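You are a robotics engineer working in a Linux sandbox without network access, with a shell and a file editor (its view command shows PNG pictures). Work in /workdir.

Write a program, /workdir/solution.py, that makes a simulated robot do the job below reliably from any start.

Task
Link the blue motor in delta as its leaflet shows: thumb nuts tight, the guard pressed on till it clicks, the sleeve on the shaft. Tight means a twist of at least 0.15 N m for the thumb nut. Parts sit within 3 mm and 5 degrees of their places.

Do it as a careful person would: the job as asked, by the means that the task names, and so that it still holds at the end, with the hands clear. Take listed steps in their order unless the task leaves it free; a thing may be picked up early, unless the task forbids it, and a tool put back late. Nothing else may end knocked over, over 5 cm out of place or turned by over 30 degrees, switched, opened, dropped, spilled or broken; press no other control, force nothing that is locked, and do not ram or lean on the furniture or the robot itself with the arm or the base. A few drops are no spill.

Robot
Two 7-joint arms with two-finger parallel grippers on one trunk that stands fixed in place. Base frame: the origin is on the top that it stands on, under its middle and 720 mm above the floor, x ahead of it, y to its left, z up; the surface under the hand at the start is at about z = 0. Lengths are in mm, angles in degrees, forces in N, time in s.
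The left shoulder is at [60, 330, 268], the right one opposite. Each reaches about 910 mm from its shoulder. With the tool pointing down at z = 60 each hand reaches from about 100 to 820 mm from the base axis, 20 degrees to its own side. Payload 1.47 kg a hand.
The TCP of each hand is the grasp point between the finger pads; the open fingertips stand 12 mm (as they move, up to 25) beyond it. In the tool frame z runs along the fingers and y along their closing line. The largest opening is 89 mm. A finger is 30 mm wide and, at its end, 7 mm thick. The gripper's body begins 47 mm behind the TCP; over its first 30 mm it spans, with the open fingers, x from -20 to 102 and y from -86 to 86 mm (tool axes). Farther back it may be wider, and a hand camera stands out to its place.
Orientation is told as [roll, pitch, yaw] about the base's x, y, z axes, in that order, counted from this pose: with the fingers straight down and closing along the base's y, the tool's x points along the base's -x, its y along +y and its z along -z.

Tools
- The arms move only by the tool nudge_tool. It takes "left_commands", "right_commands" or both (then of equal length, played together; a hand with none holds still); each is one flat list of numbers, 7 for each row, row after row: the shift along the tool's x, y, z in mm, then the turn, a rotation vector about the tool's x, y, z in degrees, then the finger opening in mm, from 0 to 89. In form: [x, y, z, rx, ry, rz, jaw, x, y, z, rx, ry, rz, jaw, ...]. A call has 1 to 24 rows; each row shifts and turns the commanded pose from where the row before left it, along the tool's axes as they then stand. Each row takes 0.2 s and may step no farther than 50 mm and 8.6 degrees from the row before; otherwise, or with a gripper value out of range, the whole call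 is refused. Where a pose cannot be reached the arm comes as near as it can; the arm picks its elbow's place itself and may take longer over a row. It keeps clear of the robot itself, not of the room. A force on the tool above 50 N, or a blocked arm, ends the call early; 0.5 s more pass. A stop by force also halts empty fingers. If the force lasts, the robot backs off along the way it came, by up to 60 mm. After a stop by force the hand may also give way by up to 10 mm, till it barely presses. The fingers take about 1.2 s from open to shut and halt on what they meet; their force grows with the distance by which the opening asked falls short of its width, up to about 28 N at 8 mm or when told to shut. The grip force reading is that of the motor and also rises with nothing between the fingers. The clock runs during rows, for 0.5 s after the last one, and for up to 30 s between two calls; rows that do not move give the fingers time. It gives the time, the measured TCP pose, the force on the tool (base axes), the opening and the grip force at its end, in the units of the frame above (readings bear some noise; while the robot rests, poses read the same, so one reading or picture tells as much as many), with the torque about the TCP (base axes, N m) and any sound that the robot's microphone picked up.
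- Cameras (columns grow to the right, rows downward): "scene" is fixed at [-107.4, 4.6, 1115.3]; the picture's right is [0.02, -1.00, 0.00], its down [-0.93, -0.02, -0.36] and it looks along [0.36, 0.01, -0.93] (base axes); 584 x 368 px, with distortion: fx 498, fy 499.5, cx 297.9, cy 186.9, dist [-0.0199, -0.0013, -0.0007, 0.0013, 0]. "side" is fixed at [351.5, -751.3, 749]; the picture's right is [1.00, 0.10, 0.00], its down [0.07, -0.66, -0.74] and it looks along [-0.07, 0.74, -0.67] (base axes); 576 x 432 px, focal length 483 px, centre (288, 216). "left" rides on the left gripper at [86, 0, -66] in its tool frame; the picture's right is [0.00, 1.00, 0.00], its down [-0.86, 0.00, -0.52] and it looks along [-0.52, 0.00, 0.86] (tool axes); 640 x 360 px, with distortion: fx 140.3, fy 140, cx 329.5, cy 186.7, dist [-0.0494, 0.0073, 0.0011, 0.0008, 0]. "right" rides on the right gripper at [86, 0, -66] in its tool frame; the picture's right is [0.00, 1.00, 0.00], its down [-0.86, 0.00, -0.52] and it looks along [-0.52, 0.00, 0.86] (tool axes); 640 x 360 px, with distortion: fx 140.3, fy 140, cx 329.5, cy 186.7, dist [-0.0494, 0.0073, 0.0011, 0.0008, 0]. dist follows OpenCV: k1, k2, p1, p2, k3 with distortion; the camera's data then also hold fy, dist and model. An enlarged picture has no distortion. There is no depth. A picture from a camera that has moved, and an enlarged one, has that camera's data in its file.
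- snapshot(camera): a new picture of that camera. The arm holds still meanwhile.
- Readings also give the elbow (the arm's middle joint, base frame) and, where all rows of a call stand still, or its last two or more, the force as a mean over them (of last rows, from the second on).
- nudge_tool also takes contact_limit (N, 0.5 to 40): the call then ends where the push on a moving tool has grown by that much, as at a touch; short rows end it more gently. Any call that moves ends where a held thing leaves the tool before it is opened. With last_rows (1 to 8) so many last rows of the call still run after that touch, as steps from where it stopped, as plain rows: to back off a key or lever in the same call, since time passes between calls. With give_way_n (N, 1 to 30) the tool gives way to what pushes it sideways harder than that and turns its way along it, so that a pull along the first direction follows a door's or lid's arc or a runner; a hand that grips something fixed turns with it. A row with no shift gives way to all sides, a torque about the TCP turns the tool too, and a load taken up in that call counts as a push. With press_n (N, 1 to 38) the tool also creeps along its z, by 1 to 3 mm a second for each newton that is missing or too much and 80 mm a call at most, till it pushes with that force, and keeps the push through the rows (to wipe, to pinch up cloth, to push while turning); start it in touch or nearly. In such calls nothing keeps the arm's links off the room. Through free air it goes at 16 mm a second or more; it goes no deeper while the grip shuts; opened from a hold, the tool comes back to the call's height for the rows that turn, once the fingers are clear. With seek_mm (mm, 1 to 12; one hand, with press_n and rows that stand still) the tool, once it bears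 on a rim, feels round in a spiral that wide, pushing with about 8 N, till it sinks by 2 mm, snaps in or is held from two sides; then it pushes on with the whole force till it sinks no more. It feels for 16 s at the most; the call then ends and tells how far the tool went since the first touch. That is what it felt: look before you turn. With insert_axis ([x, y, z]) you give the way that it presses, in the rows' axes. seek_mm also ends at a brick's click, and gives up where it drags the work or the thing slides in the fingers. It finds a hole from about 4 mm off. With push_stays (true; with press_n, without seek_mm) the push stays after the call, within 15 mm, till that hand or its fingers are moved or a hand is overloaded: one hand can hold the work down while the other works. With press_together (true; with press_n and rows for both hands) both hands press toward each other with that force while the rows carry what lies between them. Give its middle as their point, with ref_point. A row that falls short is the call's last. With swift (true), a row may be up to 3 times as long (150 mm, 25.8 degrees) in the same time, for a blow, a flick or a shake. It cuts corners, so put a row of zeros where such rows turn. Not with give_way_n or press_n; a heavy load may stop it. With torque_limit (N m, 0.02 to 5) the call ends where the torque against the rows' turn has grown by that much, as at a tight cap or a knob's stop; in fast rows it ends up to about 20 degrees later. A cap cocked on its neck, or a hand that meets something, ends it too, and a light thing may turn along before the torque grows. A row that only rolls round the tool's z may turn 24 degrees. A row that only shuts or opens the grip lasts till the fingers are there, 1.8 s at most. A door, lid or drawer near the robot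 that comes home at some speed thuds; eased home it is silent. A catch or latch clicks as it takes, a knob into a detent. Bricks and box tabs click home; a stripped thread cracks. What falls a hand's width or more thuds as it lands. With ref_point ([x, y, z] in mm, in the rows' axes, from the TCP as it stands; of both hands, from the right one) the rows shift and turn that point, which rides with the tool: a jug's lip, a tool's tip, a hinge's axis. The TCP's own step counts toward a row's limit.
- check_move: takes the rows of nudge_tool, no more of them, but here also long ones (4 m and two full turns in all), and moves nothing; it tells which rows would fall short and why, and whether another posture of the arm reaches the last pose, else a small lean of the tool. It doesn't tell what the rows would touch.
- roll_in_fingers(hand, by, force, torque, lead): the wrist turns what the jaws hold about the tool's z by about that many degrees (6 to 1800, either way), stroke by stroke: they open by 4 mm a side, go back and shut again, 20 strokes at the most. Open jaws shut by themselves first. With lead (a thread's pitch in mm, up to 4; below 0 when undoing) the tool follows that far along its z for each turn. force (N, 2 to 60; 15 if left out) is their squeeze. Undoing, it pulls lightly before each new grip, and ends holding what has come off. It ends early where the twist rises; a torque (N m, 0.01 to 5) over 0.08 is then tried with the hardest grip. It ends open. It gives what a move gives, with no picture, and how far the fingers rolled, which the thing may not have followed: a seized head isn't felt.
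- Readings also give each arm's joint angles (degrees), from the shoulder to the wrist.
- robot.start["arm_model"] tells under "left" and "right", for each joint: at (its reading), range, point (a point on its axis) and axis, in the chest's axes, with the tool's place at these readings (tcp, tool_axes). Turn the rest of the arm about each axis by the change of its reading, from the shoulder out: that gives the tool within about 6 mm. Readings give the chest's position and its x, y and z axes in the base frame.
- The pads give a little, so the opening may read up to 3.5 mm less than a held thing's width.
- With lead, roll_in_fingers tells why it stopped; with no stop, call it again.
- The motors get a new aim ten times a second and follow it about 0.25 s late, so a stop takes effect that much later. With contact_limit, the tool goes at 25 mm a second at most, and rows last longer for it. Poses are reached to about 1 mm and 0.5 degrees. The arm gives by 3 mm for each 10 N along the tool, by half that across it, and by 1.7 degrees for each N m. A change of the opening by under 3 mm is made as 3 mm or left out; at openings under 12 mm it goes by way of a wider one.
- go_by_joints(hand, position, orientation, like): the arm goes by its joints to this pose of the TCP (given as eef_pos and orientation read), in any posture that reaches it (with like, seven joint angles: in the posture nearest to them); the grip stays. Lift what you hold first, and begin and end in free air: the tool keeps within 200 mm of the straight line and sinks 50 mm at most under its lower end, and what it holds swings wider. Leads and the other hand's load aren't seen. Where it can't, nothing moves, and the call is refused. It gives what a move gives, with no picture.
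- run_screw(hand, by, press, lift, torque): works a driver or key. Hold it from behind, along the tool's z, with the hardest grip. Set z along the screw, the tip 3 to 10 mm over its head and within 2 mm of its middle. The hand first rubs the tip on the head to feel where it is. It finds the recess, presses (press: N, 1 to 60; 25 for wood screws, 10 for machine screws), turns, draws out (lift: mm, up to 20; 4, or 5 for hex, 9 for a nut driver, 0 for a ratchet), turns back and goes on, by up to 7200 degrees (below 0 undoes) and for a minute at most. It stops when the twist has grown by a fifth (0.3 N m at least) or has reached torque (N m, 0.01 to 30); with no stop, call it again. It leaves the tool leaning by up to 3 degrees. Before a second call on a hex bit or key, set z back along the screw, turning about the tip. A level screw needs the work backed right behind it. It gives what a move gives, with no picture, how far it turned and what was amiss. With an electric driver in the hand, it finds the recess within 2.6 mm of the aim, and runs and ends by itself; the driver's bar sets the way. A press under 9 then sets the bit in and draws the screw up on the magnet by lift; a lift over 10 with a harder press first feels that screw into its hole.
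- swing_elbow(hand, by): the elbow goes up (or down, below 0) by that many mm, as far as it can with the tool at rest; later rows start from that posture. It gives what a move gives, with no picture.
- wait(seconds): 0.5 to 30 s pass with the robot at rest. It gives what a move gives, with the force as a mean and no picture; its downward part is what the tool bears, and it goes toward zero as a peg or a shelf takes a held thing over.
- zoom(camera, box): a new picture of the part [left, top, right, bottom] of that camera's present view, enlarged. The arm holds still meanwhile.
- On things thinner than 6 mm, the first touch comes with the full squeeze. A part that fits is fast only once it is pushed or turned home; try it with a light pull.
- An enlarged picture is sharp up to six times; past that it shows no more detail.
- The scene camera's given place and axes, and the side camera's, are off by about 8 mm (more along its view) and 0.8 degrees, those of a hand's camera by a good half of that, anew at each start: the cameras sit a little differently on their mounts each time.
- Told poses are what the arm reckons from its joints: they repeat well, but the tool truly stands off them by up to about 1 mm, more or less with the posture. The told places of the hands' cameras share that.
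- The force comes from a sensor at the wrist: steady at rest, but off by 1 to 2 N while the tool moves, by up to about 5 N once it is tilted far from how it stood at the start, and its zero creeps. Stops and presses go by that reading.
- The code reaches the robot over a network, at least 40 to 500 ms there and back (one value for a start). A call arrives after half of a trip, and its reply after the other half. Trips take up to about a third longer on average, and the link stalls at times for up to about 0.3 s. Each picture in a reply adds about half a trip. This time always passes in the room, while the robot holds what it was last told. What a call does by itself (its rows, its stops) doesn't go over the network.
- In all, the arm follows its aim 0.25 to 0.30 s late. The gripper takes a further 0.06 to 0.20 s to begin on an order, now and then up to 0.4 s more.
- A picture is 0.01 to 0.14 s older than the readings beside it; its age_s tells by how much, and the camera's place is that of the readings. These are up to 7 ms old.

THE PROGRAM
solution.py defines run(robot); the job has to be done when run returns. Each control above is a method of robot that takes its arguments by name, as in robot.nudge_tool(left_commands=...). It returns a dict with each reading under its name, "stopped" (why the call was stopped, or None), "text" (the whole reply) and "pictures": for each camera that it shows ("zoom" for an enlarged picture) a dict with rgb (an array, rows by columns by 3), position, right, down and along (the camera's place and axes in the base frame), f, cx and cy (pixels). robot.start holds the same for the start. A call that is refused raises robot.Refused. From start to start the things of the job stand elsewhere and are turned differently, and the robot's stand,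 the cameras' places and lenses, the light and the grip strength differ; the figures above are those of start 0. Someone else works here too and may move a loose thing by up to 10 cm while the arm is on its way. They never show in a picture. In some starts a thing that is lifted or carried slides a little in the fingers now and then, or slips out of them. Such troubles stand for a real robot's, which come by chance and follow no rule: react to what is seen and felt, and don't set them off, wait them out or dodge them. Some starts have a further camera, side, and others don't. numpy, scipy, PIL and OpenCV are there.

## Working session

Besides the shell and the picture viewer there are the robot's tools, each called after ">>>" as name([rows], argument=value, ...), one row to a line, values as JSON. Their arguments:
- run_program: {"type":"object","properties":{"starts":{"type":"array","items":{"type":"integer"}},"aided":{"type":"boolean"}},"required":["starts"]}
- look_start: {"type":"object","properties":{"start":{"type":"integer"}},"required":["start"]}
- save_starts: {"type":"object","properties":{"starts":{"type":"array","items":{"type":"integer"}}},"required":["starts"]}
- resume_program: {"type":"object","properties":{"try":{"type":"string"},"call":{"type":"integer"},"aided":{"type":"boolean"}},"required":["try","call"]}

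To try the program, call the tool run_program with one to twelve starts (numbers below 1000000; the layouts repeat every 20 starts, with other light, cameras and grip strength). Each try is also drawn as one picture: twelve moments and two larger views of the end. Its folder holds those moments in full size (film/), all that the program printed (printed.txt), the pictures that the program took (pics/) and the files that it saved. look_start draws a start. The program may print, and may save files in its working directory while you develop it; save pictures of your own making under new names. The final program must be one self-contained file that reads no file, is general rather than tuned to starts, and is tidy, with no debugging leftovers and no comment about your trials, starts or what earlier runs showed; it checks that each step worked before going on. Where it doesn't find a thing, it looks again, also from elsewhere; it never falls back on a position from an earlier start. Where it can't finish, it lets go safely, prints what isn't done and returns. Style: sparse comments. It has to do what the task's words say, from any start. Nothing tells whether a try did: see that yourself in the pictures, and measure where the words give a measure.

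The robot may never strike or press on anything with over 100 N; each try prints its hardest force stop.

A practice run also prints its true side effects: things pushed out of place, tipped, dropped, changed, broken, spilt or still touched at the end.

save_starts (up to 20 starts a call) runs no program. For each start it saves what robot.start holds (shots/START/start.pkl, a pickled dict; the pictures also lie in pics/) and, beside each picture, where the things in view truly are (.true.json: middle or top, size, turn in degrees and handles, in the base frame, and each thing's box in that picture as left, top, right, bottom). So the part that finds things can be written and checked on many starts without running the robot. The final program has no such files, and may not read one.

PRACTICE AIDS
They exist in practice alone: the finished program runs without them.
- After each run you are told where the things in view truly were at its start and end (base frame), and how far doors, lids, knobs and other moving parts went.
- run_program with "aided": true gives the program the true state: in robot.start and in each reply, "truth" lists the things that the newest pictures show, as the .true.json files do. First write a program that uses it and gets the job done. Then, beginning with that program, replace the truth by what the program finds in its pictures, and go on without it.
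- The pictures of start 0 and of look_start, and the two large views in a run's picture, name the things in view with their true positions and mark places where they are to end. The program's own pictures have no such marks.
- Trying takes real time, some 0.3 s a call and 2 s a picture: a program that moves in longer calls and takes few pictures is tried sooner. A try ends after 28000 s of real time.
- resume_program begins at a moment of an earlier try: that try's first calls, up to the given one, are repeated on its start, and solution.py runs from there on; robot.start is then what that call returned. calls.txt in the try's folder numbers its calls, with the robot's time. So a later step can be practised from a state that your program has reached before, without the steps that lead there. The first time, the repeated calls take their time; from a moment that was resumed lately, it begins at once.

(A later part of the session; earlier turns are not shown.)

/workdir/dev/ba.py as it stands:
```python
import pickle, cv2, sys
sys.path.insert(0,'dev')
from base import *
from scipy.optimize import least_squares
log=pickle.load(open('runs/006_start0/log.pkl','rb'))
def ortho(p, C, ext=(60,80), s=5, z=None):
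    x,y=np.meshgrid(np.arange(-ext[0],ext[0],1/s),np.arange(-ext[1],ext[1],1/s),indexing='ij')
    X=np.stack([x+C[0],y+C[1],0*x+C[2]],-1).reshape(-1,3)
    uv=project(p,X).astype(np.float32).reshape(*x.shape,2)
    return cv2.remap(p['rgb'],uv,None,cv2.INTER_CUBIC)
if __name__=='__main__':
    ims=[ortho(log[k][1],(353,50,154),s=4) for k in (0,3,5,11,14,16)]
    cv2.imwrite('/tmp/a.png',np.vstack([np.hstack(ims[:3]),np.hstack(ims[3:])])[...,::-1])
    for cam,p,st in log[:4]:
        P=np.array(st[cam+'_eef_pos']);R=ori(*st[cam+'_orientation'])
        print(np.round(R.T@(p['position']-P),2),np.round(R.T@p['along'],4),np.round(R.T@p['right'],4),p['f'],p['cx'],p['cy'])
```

```bash
cd /workdir; ls; ls dev runs; cat dev/base2.py; cat dev/ba2.py; cat dev/rectv.py; cat dev/mont.py
```

```text
dev
pics
runs
shots
solution.py
start0
dev:
ba.py
ba2.py
base.py
base2.py
cams006.pkl
mont.py
prof.py
rectv.py

runs:
002_start0
003_start0
005_start0
006_start0
007_start0
008_start0
009_start0
010_start0
011_start0
import numpy as np, pickle
from scipy.spatial.transform import Rotation as Rot
R0 = np.diag([-1.0, 1.0, -1.0])
def ori(roll=0, pitch=0, yaw=0):
    return Rot.from_euler('xyz', [roll, pitch, yaw], degrees=True).as_matrix() @ R0
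def Ry(a): return Rot.from_euler('y',a,degrees=True).as_matrix()
def Rz(a): return Rot.from_euler('z',a,degrees=True).as_matrix()
CAM = np.array([86.0, 0, -66.7])
def project(pic, P):
    d = np.atleast_2d(P) - pic['position']
    x, y = d @ pic['right'] / (d @ pic['along']), d @ pic['down'] / (d @ pic['along'])
    if 'dist' in pic:
        k1, k2, p1, p2, k3 = pic['dist']; r2 = x*x+y*y; g = 1+k1*r2+k2*r2*r2+k3*r2**3
        x, y = x*g+2*p1*x*y+p2*(r2+2*x*x), y*g+p1*(r2+2*y*y)+2*p2*x*y
    return np.c_[x*pic['f']+pic['cx'], y*pic.get('fy', pic['f'])+pic['cy']]
LOGF=open('log.txt','w')
def say(*a): print(*a,file=LOGF,flush=True)
class Bot:
    def __init__(s, robot):
        s.r = robot; s.last = robot.start; s.cmd={h:s.pose(h) for h in('left','right')}; s.log=[]; s.cams={}
        s.jaw={h:s.last[h+'_opening'] for h in('left','right')}
    def pose(s, h):
        return np.array(s.last[h+'_eef_pos'], float), ori(*s.last[h+'_orientation'])
    def sync(s,h): s.cmd[h]=s.pose(h)
    def rows(s, h, way, jaw, step=45, turn=8):
        p, R = s.cmd[h]; out = []
        for q, Q in way:
            q = np.array(q, float)
            rv = Rot.from_matrix(R.T @ Q).as_rotvec()
            n = max(1, int(np.ceil(max(np.linalg.norm(q-p)/step, np.degrees(np.linalg.norm(rv))/turn))))
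            for i in range(n):
                out.append([*(R.T @ (q-p)/(n-i)), *np.degrees(rv/n), jaw])
                p = p + (q-p)/(n-i); R = R @ Rot.from_rotvec(rv/n).as_matrix()
        return out
    def go(s, h, way, jaw=None, step=45, turn=8, **k):
        if jaw is not None: s.jaw[h]=jaw
        rows = s.rows(h, way, s.jaw[h], step, turn)
        for i in range(0, len(rows), 24):
            s.last = s.r.nudge_tool(**{h+'_commands': [float(v) for r in rows[i:i+24] for v in r]}, **k)
            if s.last['stopped']: break
        s.cmd[h]=(np.array(way[-1][0],float),way[-1][1])
        if s.last['stopped'] or 'press_n' in k or np.linalg.norm(s.cmd[h][0]-s.pose(h)[0])>3: s.sync(h)
        return s.last
    def grip(s,h,j): return s.go(h,[s.cmd[h]],j)
    def show(s,h,t=''):
        l=s.last; known=('left_','right_','chest','time_s','truth','pictures','text','left joints','right joints')
        say(t,l['time_s'],l[h+'_eef_pos'],l[h+'_orientation'],'F',l[h+'_force'],'T',l[h+'_ft_torque'],l[h+'_opening'],l[h+'_grasp_force'],{k:(v[:70] if isinstance(v,str) else v) for k,v in l.items() if not k.startswith(known+('stopped in',)) and v is not None})
    def zoom(b, cam, P, z=4, tag=''):
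        if cam in ('left','right'):
            p, R = b.pose(cam); c = dict(f=140.3,cx=329.5,cy=186.7,fy=140.,dist=[-0.0494, 0.0073, 0.0011, 0.0008, 0]); H,W=360,640
            c.update(position=p+R@CAM, right=R@[0,1,0], down=R@[-.8559,0,-.517], along=R@[-.517,0,.8559])
        else:
            if cam not in b.cams: b.cams[cam]=b.r.snapshot(camera=cam)['pictures'][cam]
            c=b.cams[cam]; H, W = c['rgb'].shape[:2]
        u, v = project(c, P)[0]; w, hh = W/z/2, H/z/2
        u = np.clip(u, w, W-w); v = np.clip(v, hh, H-hh)
        r = b.r.zoom(camera=cam, box=[int(round(t)) for t in (u-w, v-hh, u+w, v+hh)])
        b.log.append((cam,r['pictures']['zoom'],{k:v for k,v in b.last.items() if k not in('pictures',)},tag,r.get('truth')))
        pickle.dump(b.log,open('log.pkl','wb'))
    def tz(b,h,q,z=4,tag=''):
        p,R=b.pose(h); b.zoom(h,p+R@q,z,tag)
import pickle, cv2, sys
sys.path.insert(0,'dev')
from base import *
from ba import ortho, log
from scipy.optimize import least_squares
from scipy import ndimage as ni
C=np.array([353,50,154.]); S=5
LAB=np.array([[sx*36.5,y] for sx in (-1,1) for y in (-42,0,42)])
obs=[]
for k,(cam,p,st) in enumerate(log):
    im=ortho(p,C,(70,90),S).astype(np.float32)
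    valid=im.sum(2)>0
    g=im[...,0]
    bg=cv2.medianBlur(im[...,0].astype(np.uint8),61).astype(np.float32)
    bgb=cv2.medianBlur(im[...,2].astype(np.uint8),61).astype(np.float32)
    d=np.clip(1-g/np.maximum(bg,1),0,1); db=np.clip(1-im[...,2]/np.maximum(bgb,1),0,1)
    # plate mask
    cream=(im[...,0]>im[...,2]*1.0)&(im[...,2]>im[...,0]*.6)&(im[...,0]>90)
    lab,n=ni.label(ni.binary_opening(cream,iterations=2)); 
    ids,c=np.unique(lab[200:500,250:650],return_counts=True); c[ids==0]=0
    m=ni.binary_fill_holes(lab==ids[c.argmax()])
    ink=(d>.25)&ni.binary_erosion(m,iterations=3)&(db-d<.15)
    grp,n=ni.label(ni.binary_dilation(ni.binary_opening(ink,iterations=1),np.ones((3,15))))
    pts=[]
    for i,sl in enumerate(ni.find_objects(grp)):
        hh,ww=(sl[0].stop-sl[0].start)/S,(sl[1].stop-sl[1].start)/S
        if 6<hh<9.5 and 12<ww<19:
            mm=ni.binary_dilation(grp==i+1,iterations=2)
            w=np.clip(d-.08,0,1)*mm
            cy,cx=ni.center_of_mass(w); pts.append([cy/S-70,cx/S-90])
    pts=np.array(pts)
    best=None
    for q in pts:
        for l in LAB:
            t=q-l
            if np.abs(t).max()>20: continue
            D=np.linalg.norm(pts[:,None]-t-LAB,axis=2)
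            sc=(D.min(1)<4).sum()
            if best is None or sc>best[0]: best=(sc,D)
    D=best[1]
    for q,row in zip(pts,D):
        if row.min()<4: obs.append((k,row.argmin(),project(p,[*(q+C[:2]),C[2]])[0]))
    print(k,best[0],end='; ')
print()
A=np.array([[0,1,0],[-.8559,0,-.517],[-.517,0,.8559]]).T; A=Rot.from_matrix(A).as_matrix()
def cam(k,x,mode):
    h,p,st=log[k]; c=x[:6] if h=='right' else x[6:12]
    if mode=='cam':
        Q=Rot.from_matrix(np.c_[p['right'],p['down'],p['along']]).as_matrix(); R=Q@A.T; pos=p['position']
    else:
        R=ori(*st[h+'_orientation']); pos=st[h+'_eef_pos']+R@[86,0,-66.7]
    Q=R@Rot.from_rotvec(np.radians(c[3:])).as_matrix()@A
    return dict(p,position=pos+R@c[:3],right=Q[:,0],down=Q[:,1],along=Q[:,2])
for mode in ('cam','tool'):
    def res(x):
        L=x[12:24].reshape(6,2); cs={k:cam(k,x,mode) for k in range(len(log))}
        return np.concatenate([project(cs[k],[*L[i],x[24]])[0]-uv for k,i,uv in obs])
    x0=np.r_[np.zeros(12),(LAB+C[:2]).ravel(),154]
    r=least_squares(res,x0,loss='soft_l1')
    np.set_printoptions(precision=2,suppress=True,linewidth=200)
    print(mode,r.x[:12],r.x[12:24].reshape(6,2),r.x[24],np.std(r.fun))
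    e=r.fun.reshape(-1,2)
    for k in range(len(log)):
        ee=e[[o[0]==k for o in obs]]; print(k,ee.mean(0),ee.std(0),end=' | ')
    print()
    if mode=='tool': pickle.dump([cam(k,r.x,mode) for k in range(len(log))],open('dev/cams006.pkl','wb'))
import cv2, sys
sys.path.insert(0,'dev')
from base import *
def rect(p, O, U, V, ur, vr, s, g=10, gamma=1):
    u,v=np.meshgrid(np.arange(*ur,1/s),np.arange(*vr,1/s))
    X=np.array(O)+u.reshape(-1,1)*np.array(U)+v.reshape(-1,1)*np.array(V)
    uv=project(p,X).astype(np.float32).reshape(*u.shape,2)
    im=cv2.remap(p['rgb'],uv,None,cv2.INTER_CUBIC)
    im=(255*(im/255.)**gamma).astype(np.uint8)
    o=im.copy()
    for a in range(int(np.ceil(ur[0]/g))*g,ur[1],g):
        x=int((a-ur[0])*s); cv2.line(o,(x,0),(x,im.shape[0]),(255,0,0) if a==0 else (0,255,255),1)
        cv2.putText(im,str(a),(x-10,12),0,.35,(255,0,255))
    for a in range(int(np.ceil(vr[0]/g))*g,vr[1],g):
        y=int((a-vr[0])*s); cv2.line(o,(0,y),(im.shape[1],y),(255,0,0) if a==0 else (0,255,255),1)
        cv2.putText(im,str(a),(0,y+4),0,.35,(255,0,255))
    return cv2.addWeighted(im,.7,o,.3,0)
import sys
from PIL import Image, ImageDraw
def mont(files, out, cols=3, scale=1.0):
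    ims=[Image.open(f).convert('RGB') for f in files]
    ims=[i.resize((int(i.width*scale),int(i.height*scale)),Image.LANCZOS) for i in ims]
    w=max(i.width for i in ims); h=max(i.height for i in ims)
    rows=(len(ims)+cols-1)//cols
    W=Image.new('RGB',(w*cols,h*rows))
    for k,i in enumerate(ims):
        W.paste(i,((k%cols)*w,(k//cols)*h))
        ImageDraw.Draw(W).text(((k%cols)*w+3,(k//cols)*h+3),files[k].split('/')[-1],fill=(255,0,255))
    W.save(out)
if __name__=='__main__':
    mont(sys.argv[4:],sys.argv[1],int(sys.argv[2]),float(sys.argv[3]))
```

```bash
cd /workdir; cat solution.py; cat dev/ba.py; cat shots/0/pics/000_scene.true.json | head -150
```

```text
import numpy as np, pickle
from scipy.spatial.transform import Rotation as Rot
R0 = np.diag([-1.0, 1.0, -1.0])
def ori(roll=0, pitch=0, yaw=0):
    return Rot.from_euler('xyz', [roll, pitch, yaw], degrees=True).as_matrix() @ R0
def Ry(a): return Rot.from_euler('y',a,degrees=True).as_matrix()
def Rz(a): return Rot.from_euler('z',a,degrees=True).as_matrix()
CAM = np.array([86.0, 0, -66.7])
def project(pic, P):
    d = np.atleast_2d(P) - pic['position']
    x, y = d @ pic['right'] / (d @ pic['along']), d @ pic['down'] / (d @ pic['along'])
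    if 'dist' in pic:
        k1, k2, p1, p2, k3 = pic['dist']; r2 = x*x+y*y; g = 1+k1*r2+k2*r2*r2+k3*r2**3
        x, y = x*g+2*p1*x*y+p2*(r2+2*x*x), y*g+p1*(r2+2*y*y)+2*p2*x*y
    return np.c_[x*pic['f']+pic['cx'], y*pic.get('fy', pic['f'])+pic['cy']]
LOGF=open('log.txt','w')
def say(*a): print(*a,file=LOGF,flush=True)
class Bot:
    def __init__(s, robot):
        s.r = robot; s.last = robot.start; s.cmd={h:s.pose(h) for h in('left','right')}; s.log=[]; s.cams={}
        s.jaw={h:s.last[h+'_opening'] for h in('left','right')}
    def pose(s, h):
        return np.array(s.last[h+'_eef_pos'], float), ori(*s.last[h+'_orientation'])
    def sync(s,h): s.cmd[h]=s.pose(h)
    def rows(s, h, way, jaw, step=45, turn=8):
        p, R = s.cmd[h]; out = []
        for q, Q in way:
            q = np.array(q, float)
            rv = Rot.from_matrix(R.T @ Q).as_rotvec()
            n = max(1, int(np.ceil(max(np.linalg.norm(q-p)/step, np.degrees(np.linalg.norm(rv))/turn))))
            for i in range(n):
                out.append([*(R.T @ (q-p)/(n-i)), *np.degrees(rv/n), jaw])
                p = p + (q-p)/(n-i); R = R @ Rot.from_rotvec(rv/n).as_matrix()
        return out
    def go(s, h, way, jaw=None, step=45, turn=8, **k):
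        if jaw is not None: s.jaw[h]=jaw
        rows = s.rows(h, way, s.jaw[h], step, turn)
        for i in range(0, len(rows), 24):
            s.last = s.r.nudge_tool(**{h+'_commands': [float(v) for r in rows[i:i+24] for v in r]}, **k)
            if s.last['stopped']: break
        s.cmd[h]=(np.array(way[-1][0],float),way[-1][1])
        if s.last['stopped'] or 'press_n' in k or np.linalg.norm(s.cmd[h][0]-s.pose(h)[0])>3: s.sync(h)
        return s.last
    def grip(s,h,j): return s.go(h,[s.cmd[h]],j)
    def show(s,h,t=''):
        l=s.last; known=('left_','right_','chest','time_s','truth','pictures','text','left joints','right joints')
        say(t,l['time_s'],l[h+'_eef_pos'],l[h+'_orientation'],'F',l[h+'_force'],'T',l[h+'_ft_torque'],l[h+'_opening'],l[h+'_grasp_force'],{k:(v[:70] if isinstance(v,str) else v) for k,v in l.items() if not k.startswith(known+('stopped in',)) and v is not None})
    def zoom(b, cam, P, z=4, tag=''):
        if cam in ('left','right'):
            p, R = b.pose(cam); c = dict(f=140.3,cx=329.5,cy=186.7,fy=140.,dist=[-0.0494, 0.0073, 0.0011, 0.0008, 0]); H,W=360,640
            c.update(position=p+R@CAM, right=R@[0,1,0], down=R@[-.8559,0,-.517], along=R@[-.517,0,.8559])
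        else:
            if cam not in b.cams: b.cams[cam]=b.r.snapshot(camera=cam)['pictures'][cam]
            c=b.cams[cam]; H, W = c['rgb'].shape[:2]
        u, v = project(c, P)[0]; w, hh = W/z/2, H/z/2
        u = np.clip(u, w, W-w); v = np.clip(v, hh, H-hh)
        r = b.r.zoom(camera=cam, box=[int(round(t)) for t in (u-w, v-hh, u+w, v+hh)])
        b.log.append((cam,r['pictures']['zoom'],{k:v for k,v in b.last.items() if k not in('pictures',)},tag,r.get('truth')))
        pickle.dump(b.log,open('log.pkl','wb'))
    def tz(b,h,q,z=4,tag=''):
        p,R=b.pose(h); b.zoom(h,p+R@q,z,tag)
def run(robot):
    b = Bot(robot); h='right'
    def call(rows,tag,**k):
        b.last=robot.nudge_tool(right_commands=[float(v) for r in rows for v in r],**k); b.show(h,tag)
    call([[0,0,0,0,0,0,27]]+[[0,0,-.5,0,0,-22.5,27]]*8,'back')
    call([[0,0,0,0,0,0,0]],'grip')
    for k in range(40):
        t=abs(b.last[h+'_ft_torque'][2])
        call([[0,0,0,0,0,8 if t<.06 else 3,0]],'step')
        if t>1.2 or b.last.get('heard'): break
    b.tz(h,(0,0,35),4)
import pickle, cv2, sys
sys.path.insert(0,'dev')
from base import *
from scipy.optimize import least_squares
log=pickle.load(open('runs/006_start0/log.pkl','rb'))
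def ortho(p, C, ext=(60,80), s=5, z=None):
    x,y=np.meshgrid(np.arange(-ext[0],ext[0],1/s),np.arange(-ext[1],ext[1],1/s),indexing='ij')
    X=np.stack([x+C[0],y+C[1],0*x+C[2]],-1).reshape(-1,3)
    uv=project(p,X).astype(np.float32).reshape(*x.shape,2)
    return cv2.remap(p['rgb'],uv,None,cv2.INTER_CUBIC)
if __name__=='__main__':
    ims=[ortho(log[k][1],(353,50,154),s=4) for k in (0,3,5,11,14,16)]
    cv2.imwrite('/tmp/a.png',np.vstack([np.hstack(ims[:3]),np.hstack(ims[3:])])[...,::-1])
    for cam,p,st in log[:4]:
        P=np.array(st[cam+'_eef_pos']);R=ori(*st[cam+'_orientation'])
        print(np.round(R.T@(p['position']-P),2),np.round(R.T@p['along'],4),np.round(R.T@p['right'],4),p['f'],p['cx'],p['cy'])
{"time_s": 0.0, "things": [{"name": "blue strap link", "centre": [236.0, -18.0, 15.0], "size": [15.0, 56.0, 11.0], "yaw": -163.0, "tilt": 0, "foot_top_z": [9.0, 20.0], "box": [297, 204, 321, 216]}, {"name": "blue strap link", "centre": [370.0, 404.0, 15.0], "size": [15.0, 56.0, 11.0], "yaw": 176.0, "tilt": 0, "foot_top_z": [9.0, 20.0], "box": [121, 153, 145, 160]}, {"name": "blue strap link", "centre": [296.0, 335.0, 15.0], "size": [15.0, 56.0, 11.0], "yaw": -90.0, "tilt": 0, "foot_top_z": [9.0, 20.0], "box": [155, 174, 164, 197]}, {"name": "shaft sleeve", "centre": [296.0, -212.0, 21.0], "size": [22.0, 22.0, 33.0], "yaw": 89.0, "tilt": 90, "foot_top_z": [10.0, 32.0], "box": [385, 179, 401, 189]}, {"name": "thumb nut", "centre": [232.0, 81.0, 21.0], "size": [21.0, 21.0, 23.0], "yaw": -162.0, "tilt": 0, "foot_top_z": [9.0, 32.0], "box": [261, 204, 270, 215]}, {"name": "thumb nut", "centre": [401.0, -308.0, 21.0], "size": [21.0, 21.0, 23.0], "yaw": -60.0, "tilt": 0, "foot_top_z": [9.0, 32.0], "box": [425, 137, 435, 148]}, {"name": "thumb nut", "centre": [503.0, -328.0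, 12.0], "size": [21.0, 21.0, 23.0], "yaw": -35.0, "tilt": 0, "foot_top_z": [0.0, 23.0], "box": [428, 101, 438, 112]}, {"name": "thumb nut", "centre": [483.0, -156.0, 21.0], "size": [21.0, 21.0, 23.0], "yaw": 115.0, "tilt": 0, "foot_top_z": [9.0, 32.0], "box": [361, 106, 369, 117]}, {"name": "thumb nut", "centre": [360.0, -128.0, 21.0], "size": [21.0, 21.0, 23.0], "yaw": -82.0, "tilt": 0, "foot_top_z": [9.0, 32.0], "box": [351, 153, 360, 163]}, {"name": "thumb nut", "centre": [333.0, -317.0, 21.0], "size": [21.0, 21.0, 23.0], "yaw": -107.0, "tilt": 0, "foot_top_z": [9.0, 32.0], "box": [431, 163, 442, 174]}, {"name": "clear guard", "centre": [410.0, 285.0, 39.0], "size": [127.0, 93.0, 59.0], "yaw": -90.0, "tilt": 0, "foot_top_z": [9.0, 68.0], "box": [152, 117, 211, 159]}, {"name": "blue motor", "centre": [353.0, 52.0, 89.0], "size": [244.0, 136.0, 159.0], "yaw": -90.0, "tilt": 0, "foot_top_z": [9.0, 168.0], "box": [221, 118, 332, 190]}, {"name": "motor kit board", "centre": [358.0, 50.0, 7.0], "size": [740.0, 260.0, 14.0], "yaw": -90.0, "tilt": 0, "foot_top_z": [0.0, 14.0], "box": [121, 113, 440, 215]}, {"name": "motor leaflet", "centre": [616.0, 54.0, 133.0], "size": [420.0, 193.0, 265.0], "yaw": -92.0, "tilt": 0, "foot_top_z": [0.0, 265.0], "box": [181, -7, 363, 105]}]}
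```

View /workdir/start0/pics/000_scene.png

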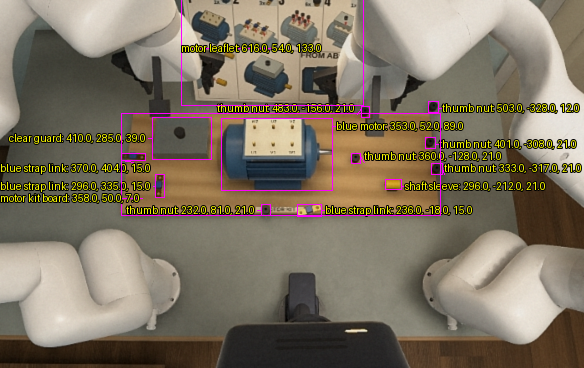

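```bash
cd /workdir; python3 dev/mont.py /tmp/a.png 4 0.85 $(for i in 0 1 2 3 4 5 6 7 8 9 10 11; do echo shots/$i/pics/000_scene.png; done); ls runs/003_start0/pics runs/008_start0/pics runs/009_start0/pics; ls shots/0 shots/0/pics
```

```text
runs/003_start0/pics:
000_left.json
000_left.png
000_right.json
000_right.png
000_scene.json
000_scene.png
000_side.json
000_side.png
001_zoom.json
001_zoom.png
002_zoom.json
002_zoom.png
003_zoom.json
003_zoom.png
004_zoom.json
004_zoom.png
005_zoom.json
005_zoom.png
006_zoom.json
006_zoom.png
007_zoom.json
007_zoom.png
008_zoom.json
008_zoom.png
009_zoom.json
009_zoom.png
010_zoom.json
010_zoom.png
011_zoom.json
011_zoom.png
013_zoom.json
013_zoom.png
016_zoom.json
016_zoom.png
017_right.json
017_right.png
018_zoom.json
018_zoom.png
020_zoom.json
020_zoom.png
023_zoom.json
023_zoom.png
025_zoom.json
025_zoom.png
028_zoom.json
028_zoom.png
030_zoom.json
030_zoom.png
031_left.json
031_left.png
032_zoom.json
032_zoom.png

runs/008_start0/pics:
000_left.json
000_left.png
000_right.json
000_right.png
000_scene.json
000_scene.png
000_side.json
000_side.png
005_zoom.json
005_zoom.png
008_zoom.json
008_zoom.png
012_zoom.json
012_zoom.png
013_side.json
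013_side.png
014_zoom.json
014_zoom.png
016_zoom.json
016_zoom.png
019_zoom.json
019_zoom.png
022_zoom.json
022_zoom.png
026_zoom.json
026_zoom.png
028_zoom.json
028_zoom.png
032_zoom.json
032_zoom.png
033_zoom.json
033_zoom.png
035_zoom.json
035_zoom.png
038_zoom.json
038_zoom.png
041_zoom.json
041_zoom.png
045_zoom.json
045_zoom.png
047_zoom.json
047_zoom.png
051_zoom.json
051_zoom.png
052_zoom.json
052_zoom.png
054_zoom.json
054_zoom.png
057_zoom.json
057_zoom.png
060_zoom.json
060_zoom.png
065_zoom.json
065_zoom.png
070_zoom.json
070_zoom.png
073_zoom.json
073_zoom.png
074_zoom.json
074_zoom.png
077_zoom.json
077_zoom.png
080_zoom.json
080_zoom.png
083_zoom.json
083_zoom.png
086_zoom.json
086_zoom.png
088_zoom.json
088_zoom.png
091_zoom.json
091_zoom.png
095_zoom.json
095_zoom.png
097_zoom.json
097_zoom.png
098_zoom.json
098_zoom.png
101_zoom.json
101_zoom.png
104_zoom.json
104_zoom.png
107_zoom.json
107_zoom.png
110_zoom.json
110_zoom.png
112_zoom.json
112_zoom.png

runs/009_start0/pics:
000_left.json
000_left.png
000_right.json
000_right.png
000_scene.json
000_scene.png
000_side.json
000_side.png
005_zoom.json
005_zoom.png
010_zoom.json
010_zoom.png
011_side.json
011_side.png
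012_zoom.json
012_zoom.png
015_zoom.json
015_zoom.png
016_zoom.json
016_zoom.png
024_zoom.json
024_zoom.png
030_zoom.json
030_zoom.png
036_zoom.json
036_zoom.png
038_zoom.json
038_zoom.png
040_zoom.json
040_zoom.png
044_zoom.json
044_zoom.png
046_zoom.json
046_zoom.png
047_zoom.json
047_zoom.png
048_scene.json
048_scene.png
049_zoom.json
049_zoom.png
051_zoom.json
051_zoom.png
058_zoom.json
058_zoom.png
061_zoom.json
061_zoom.png
062_zoom.json
062_zoom.png
063_zoom.json
063_zoom.png
shots/0:
pics
start.pkl

shots/0/pics:
000_left.json
000_left.png
000_left.true.json
000_right.json
000_right.png
000_right.true.json
000_scene.json
000_scene.png
000_scene.true.json
000_side.json
000_side.png
000_side.true.json
```

View /tmp/a.png

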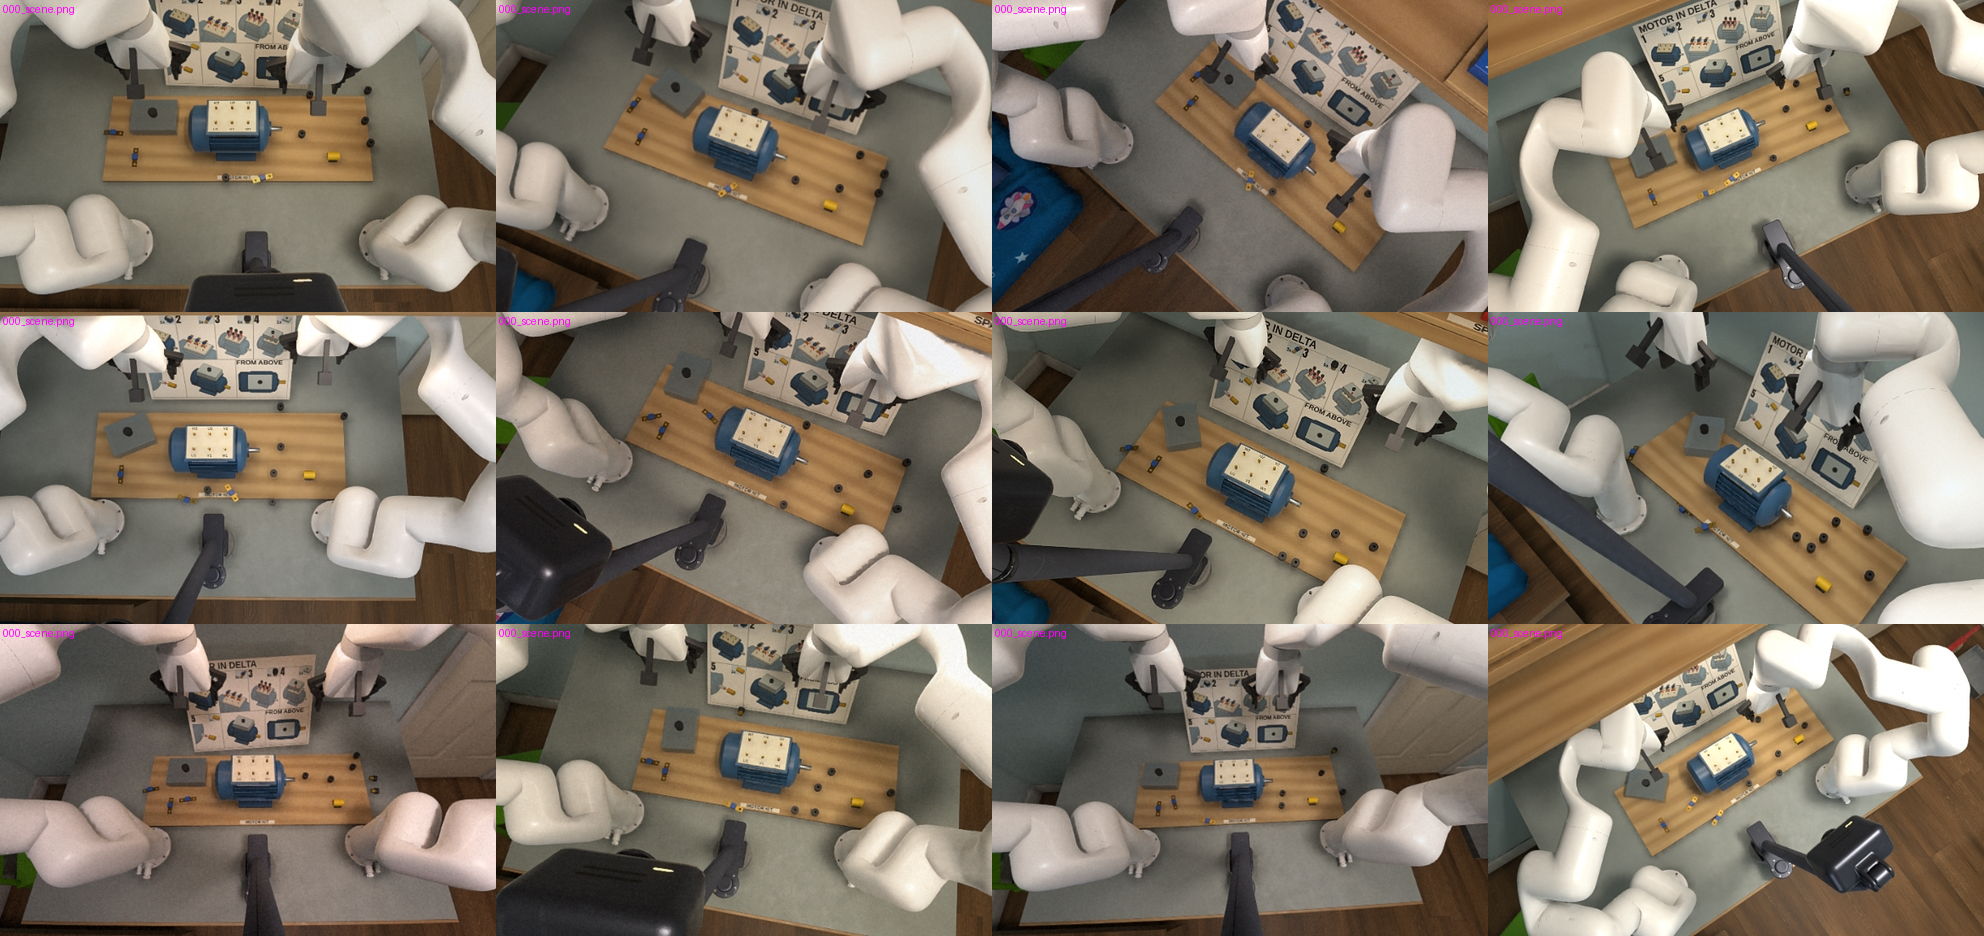

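```bash
cd /workdir; python3 dev/mont.py /tmp/a.png 3 1 $(for i in 005 008 012 014 016 019 022 026 028 032 033 035; do echo runs/008_start0/pics/${i}_zoom.png; done); python3 dev/mont.py /tmp/b.png 3 1 $(for i in 038 041 045 047 051 052 054 057 060 065 070 073; do echo runs/008_start0/pics/${i}_zoom.png; done); python3 dev/mont.py /tmp/c.png 3 1 runs/003_start0/pics/{013_zoom,016_zoom,017_right,018_zoom,020_zoom,023_zoom,025_zoom,028_zoom,030_zoom,031_left,032_zoom}.png runs/009_start0/pics/005_zoom.png
```

```text
(no output)
```

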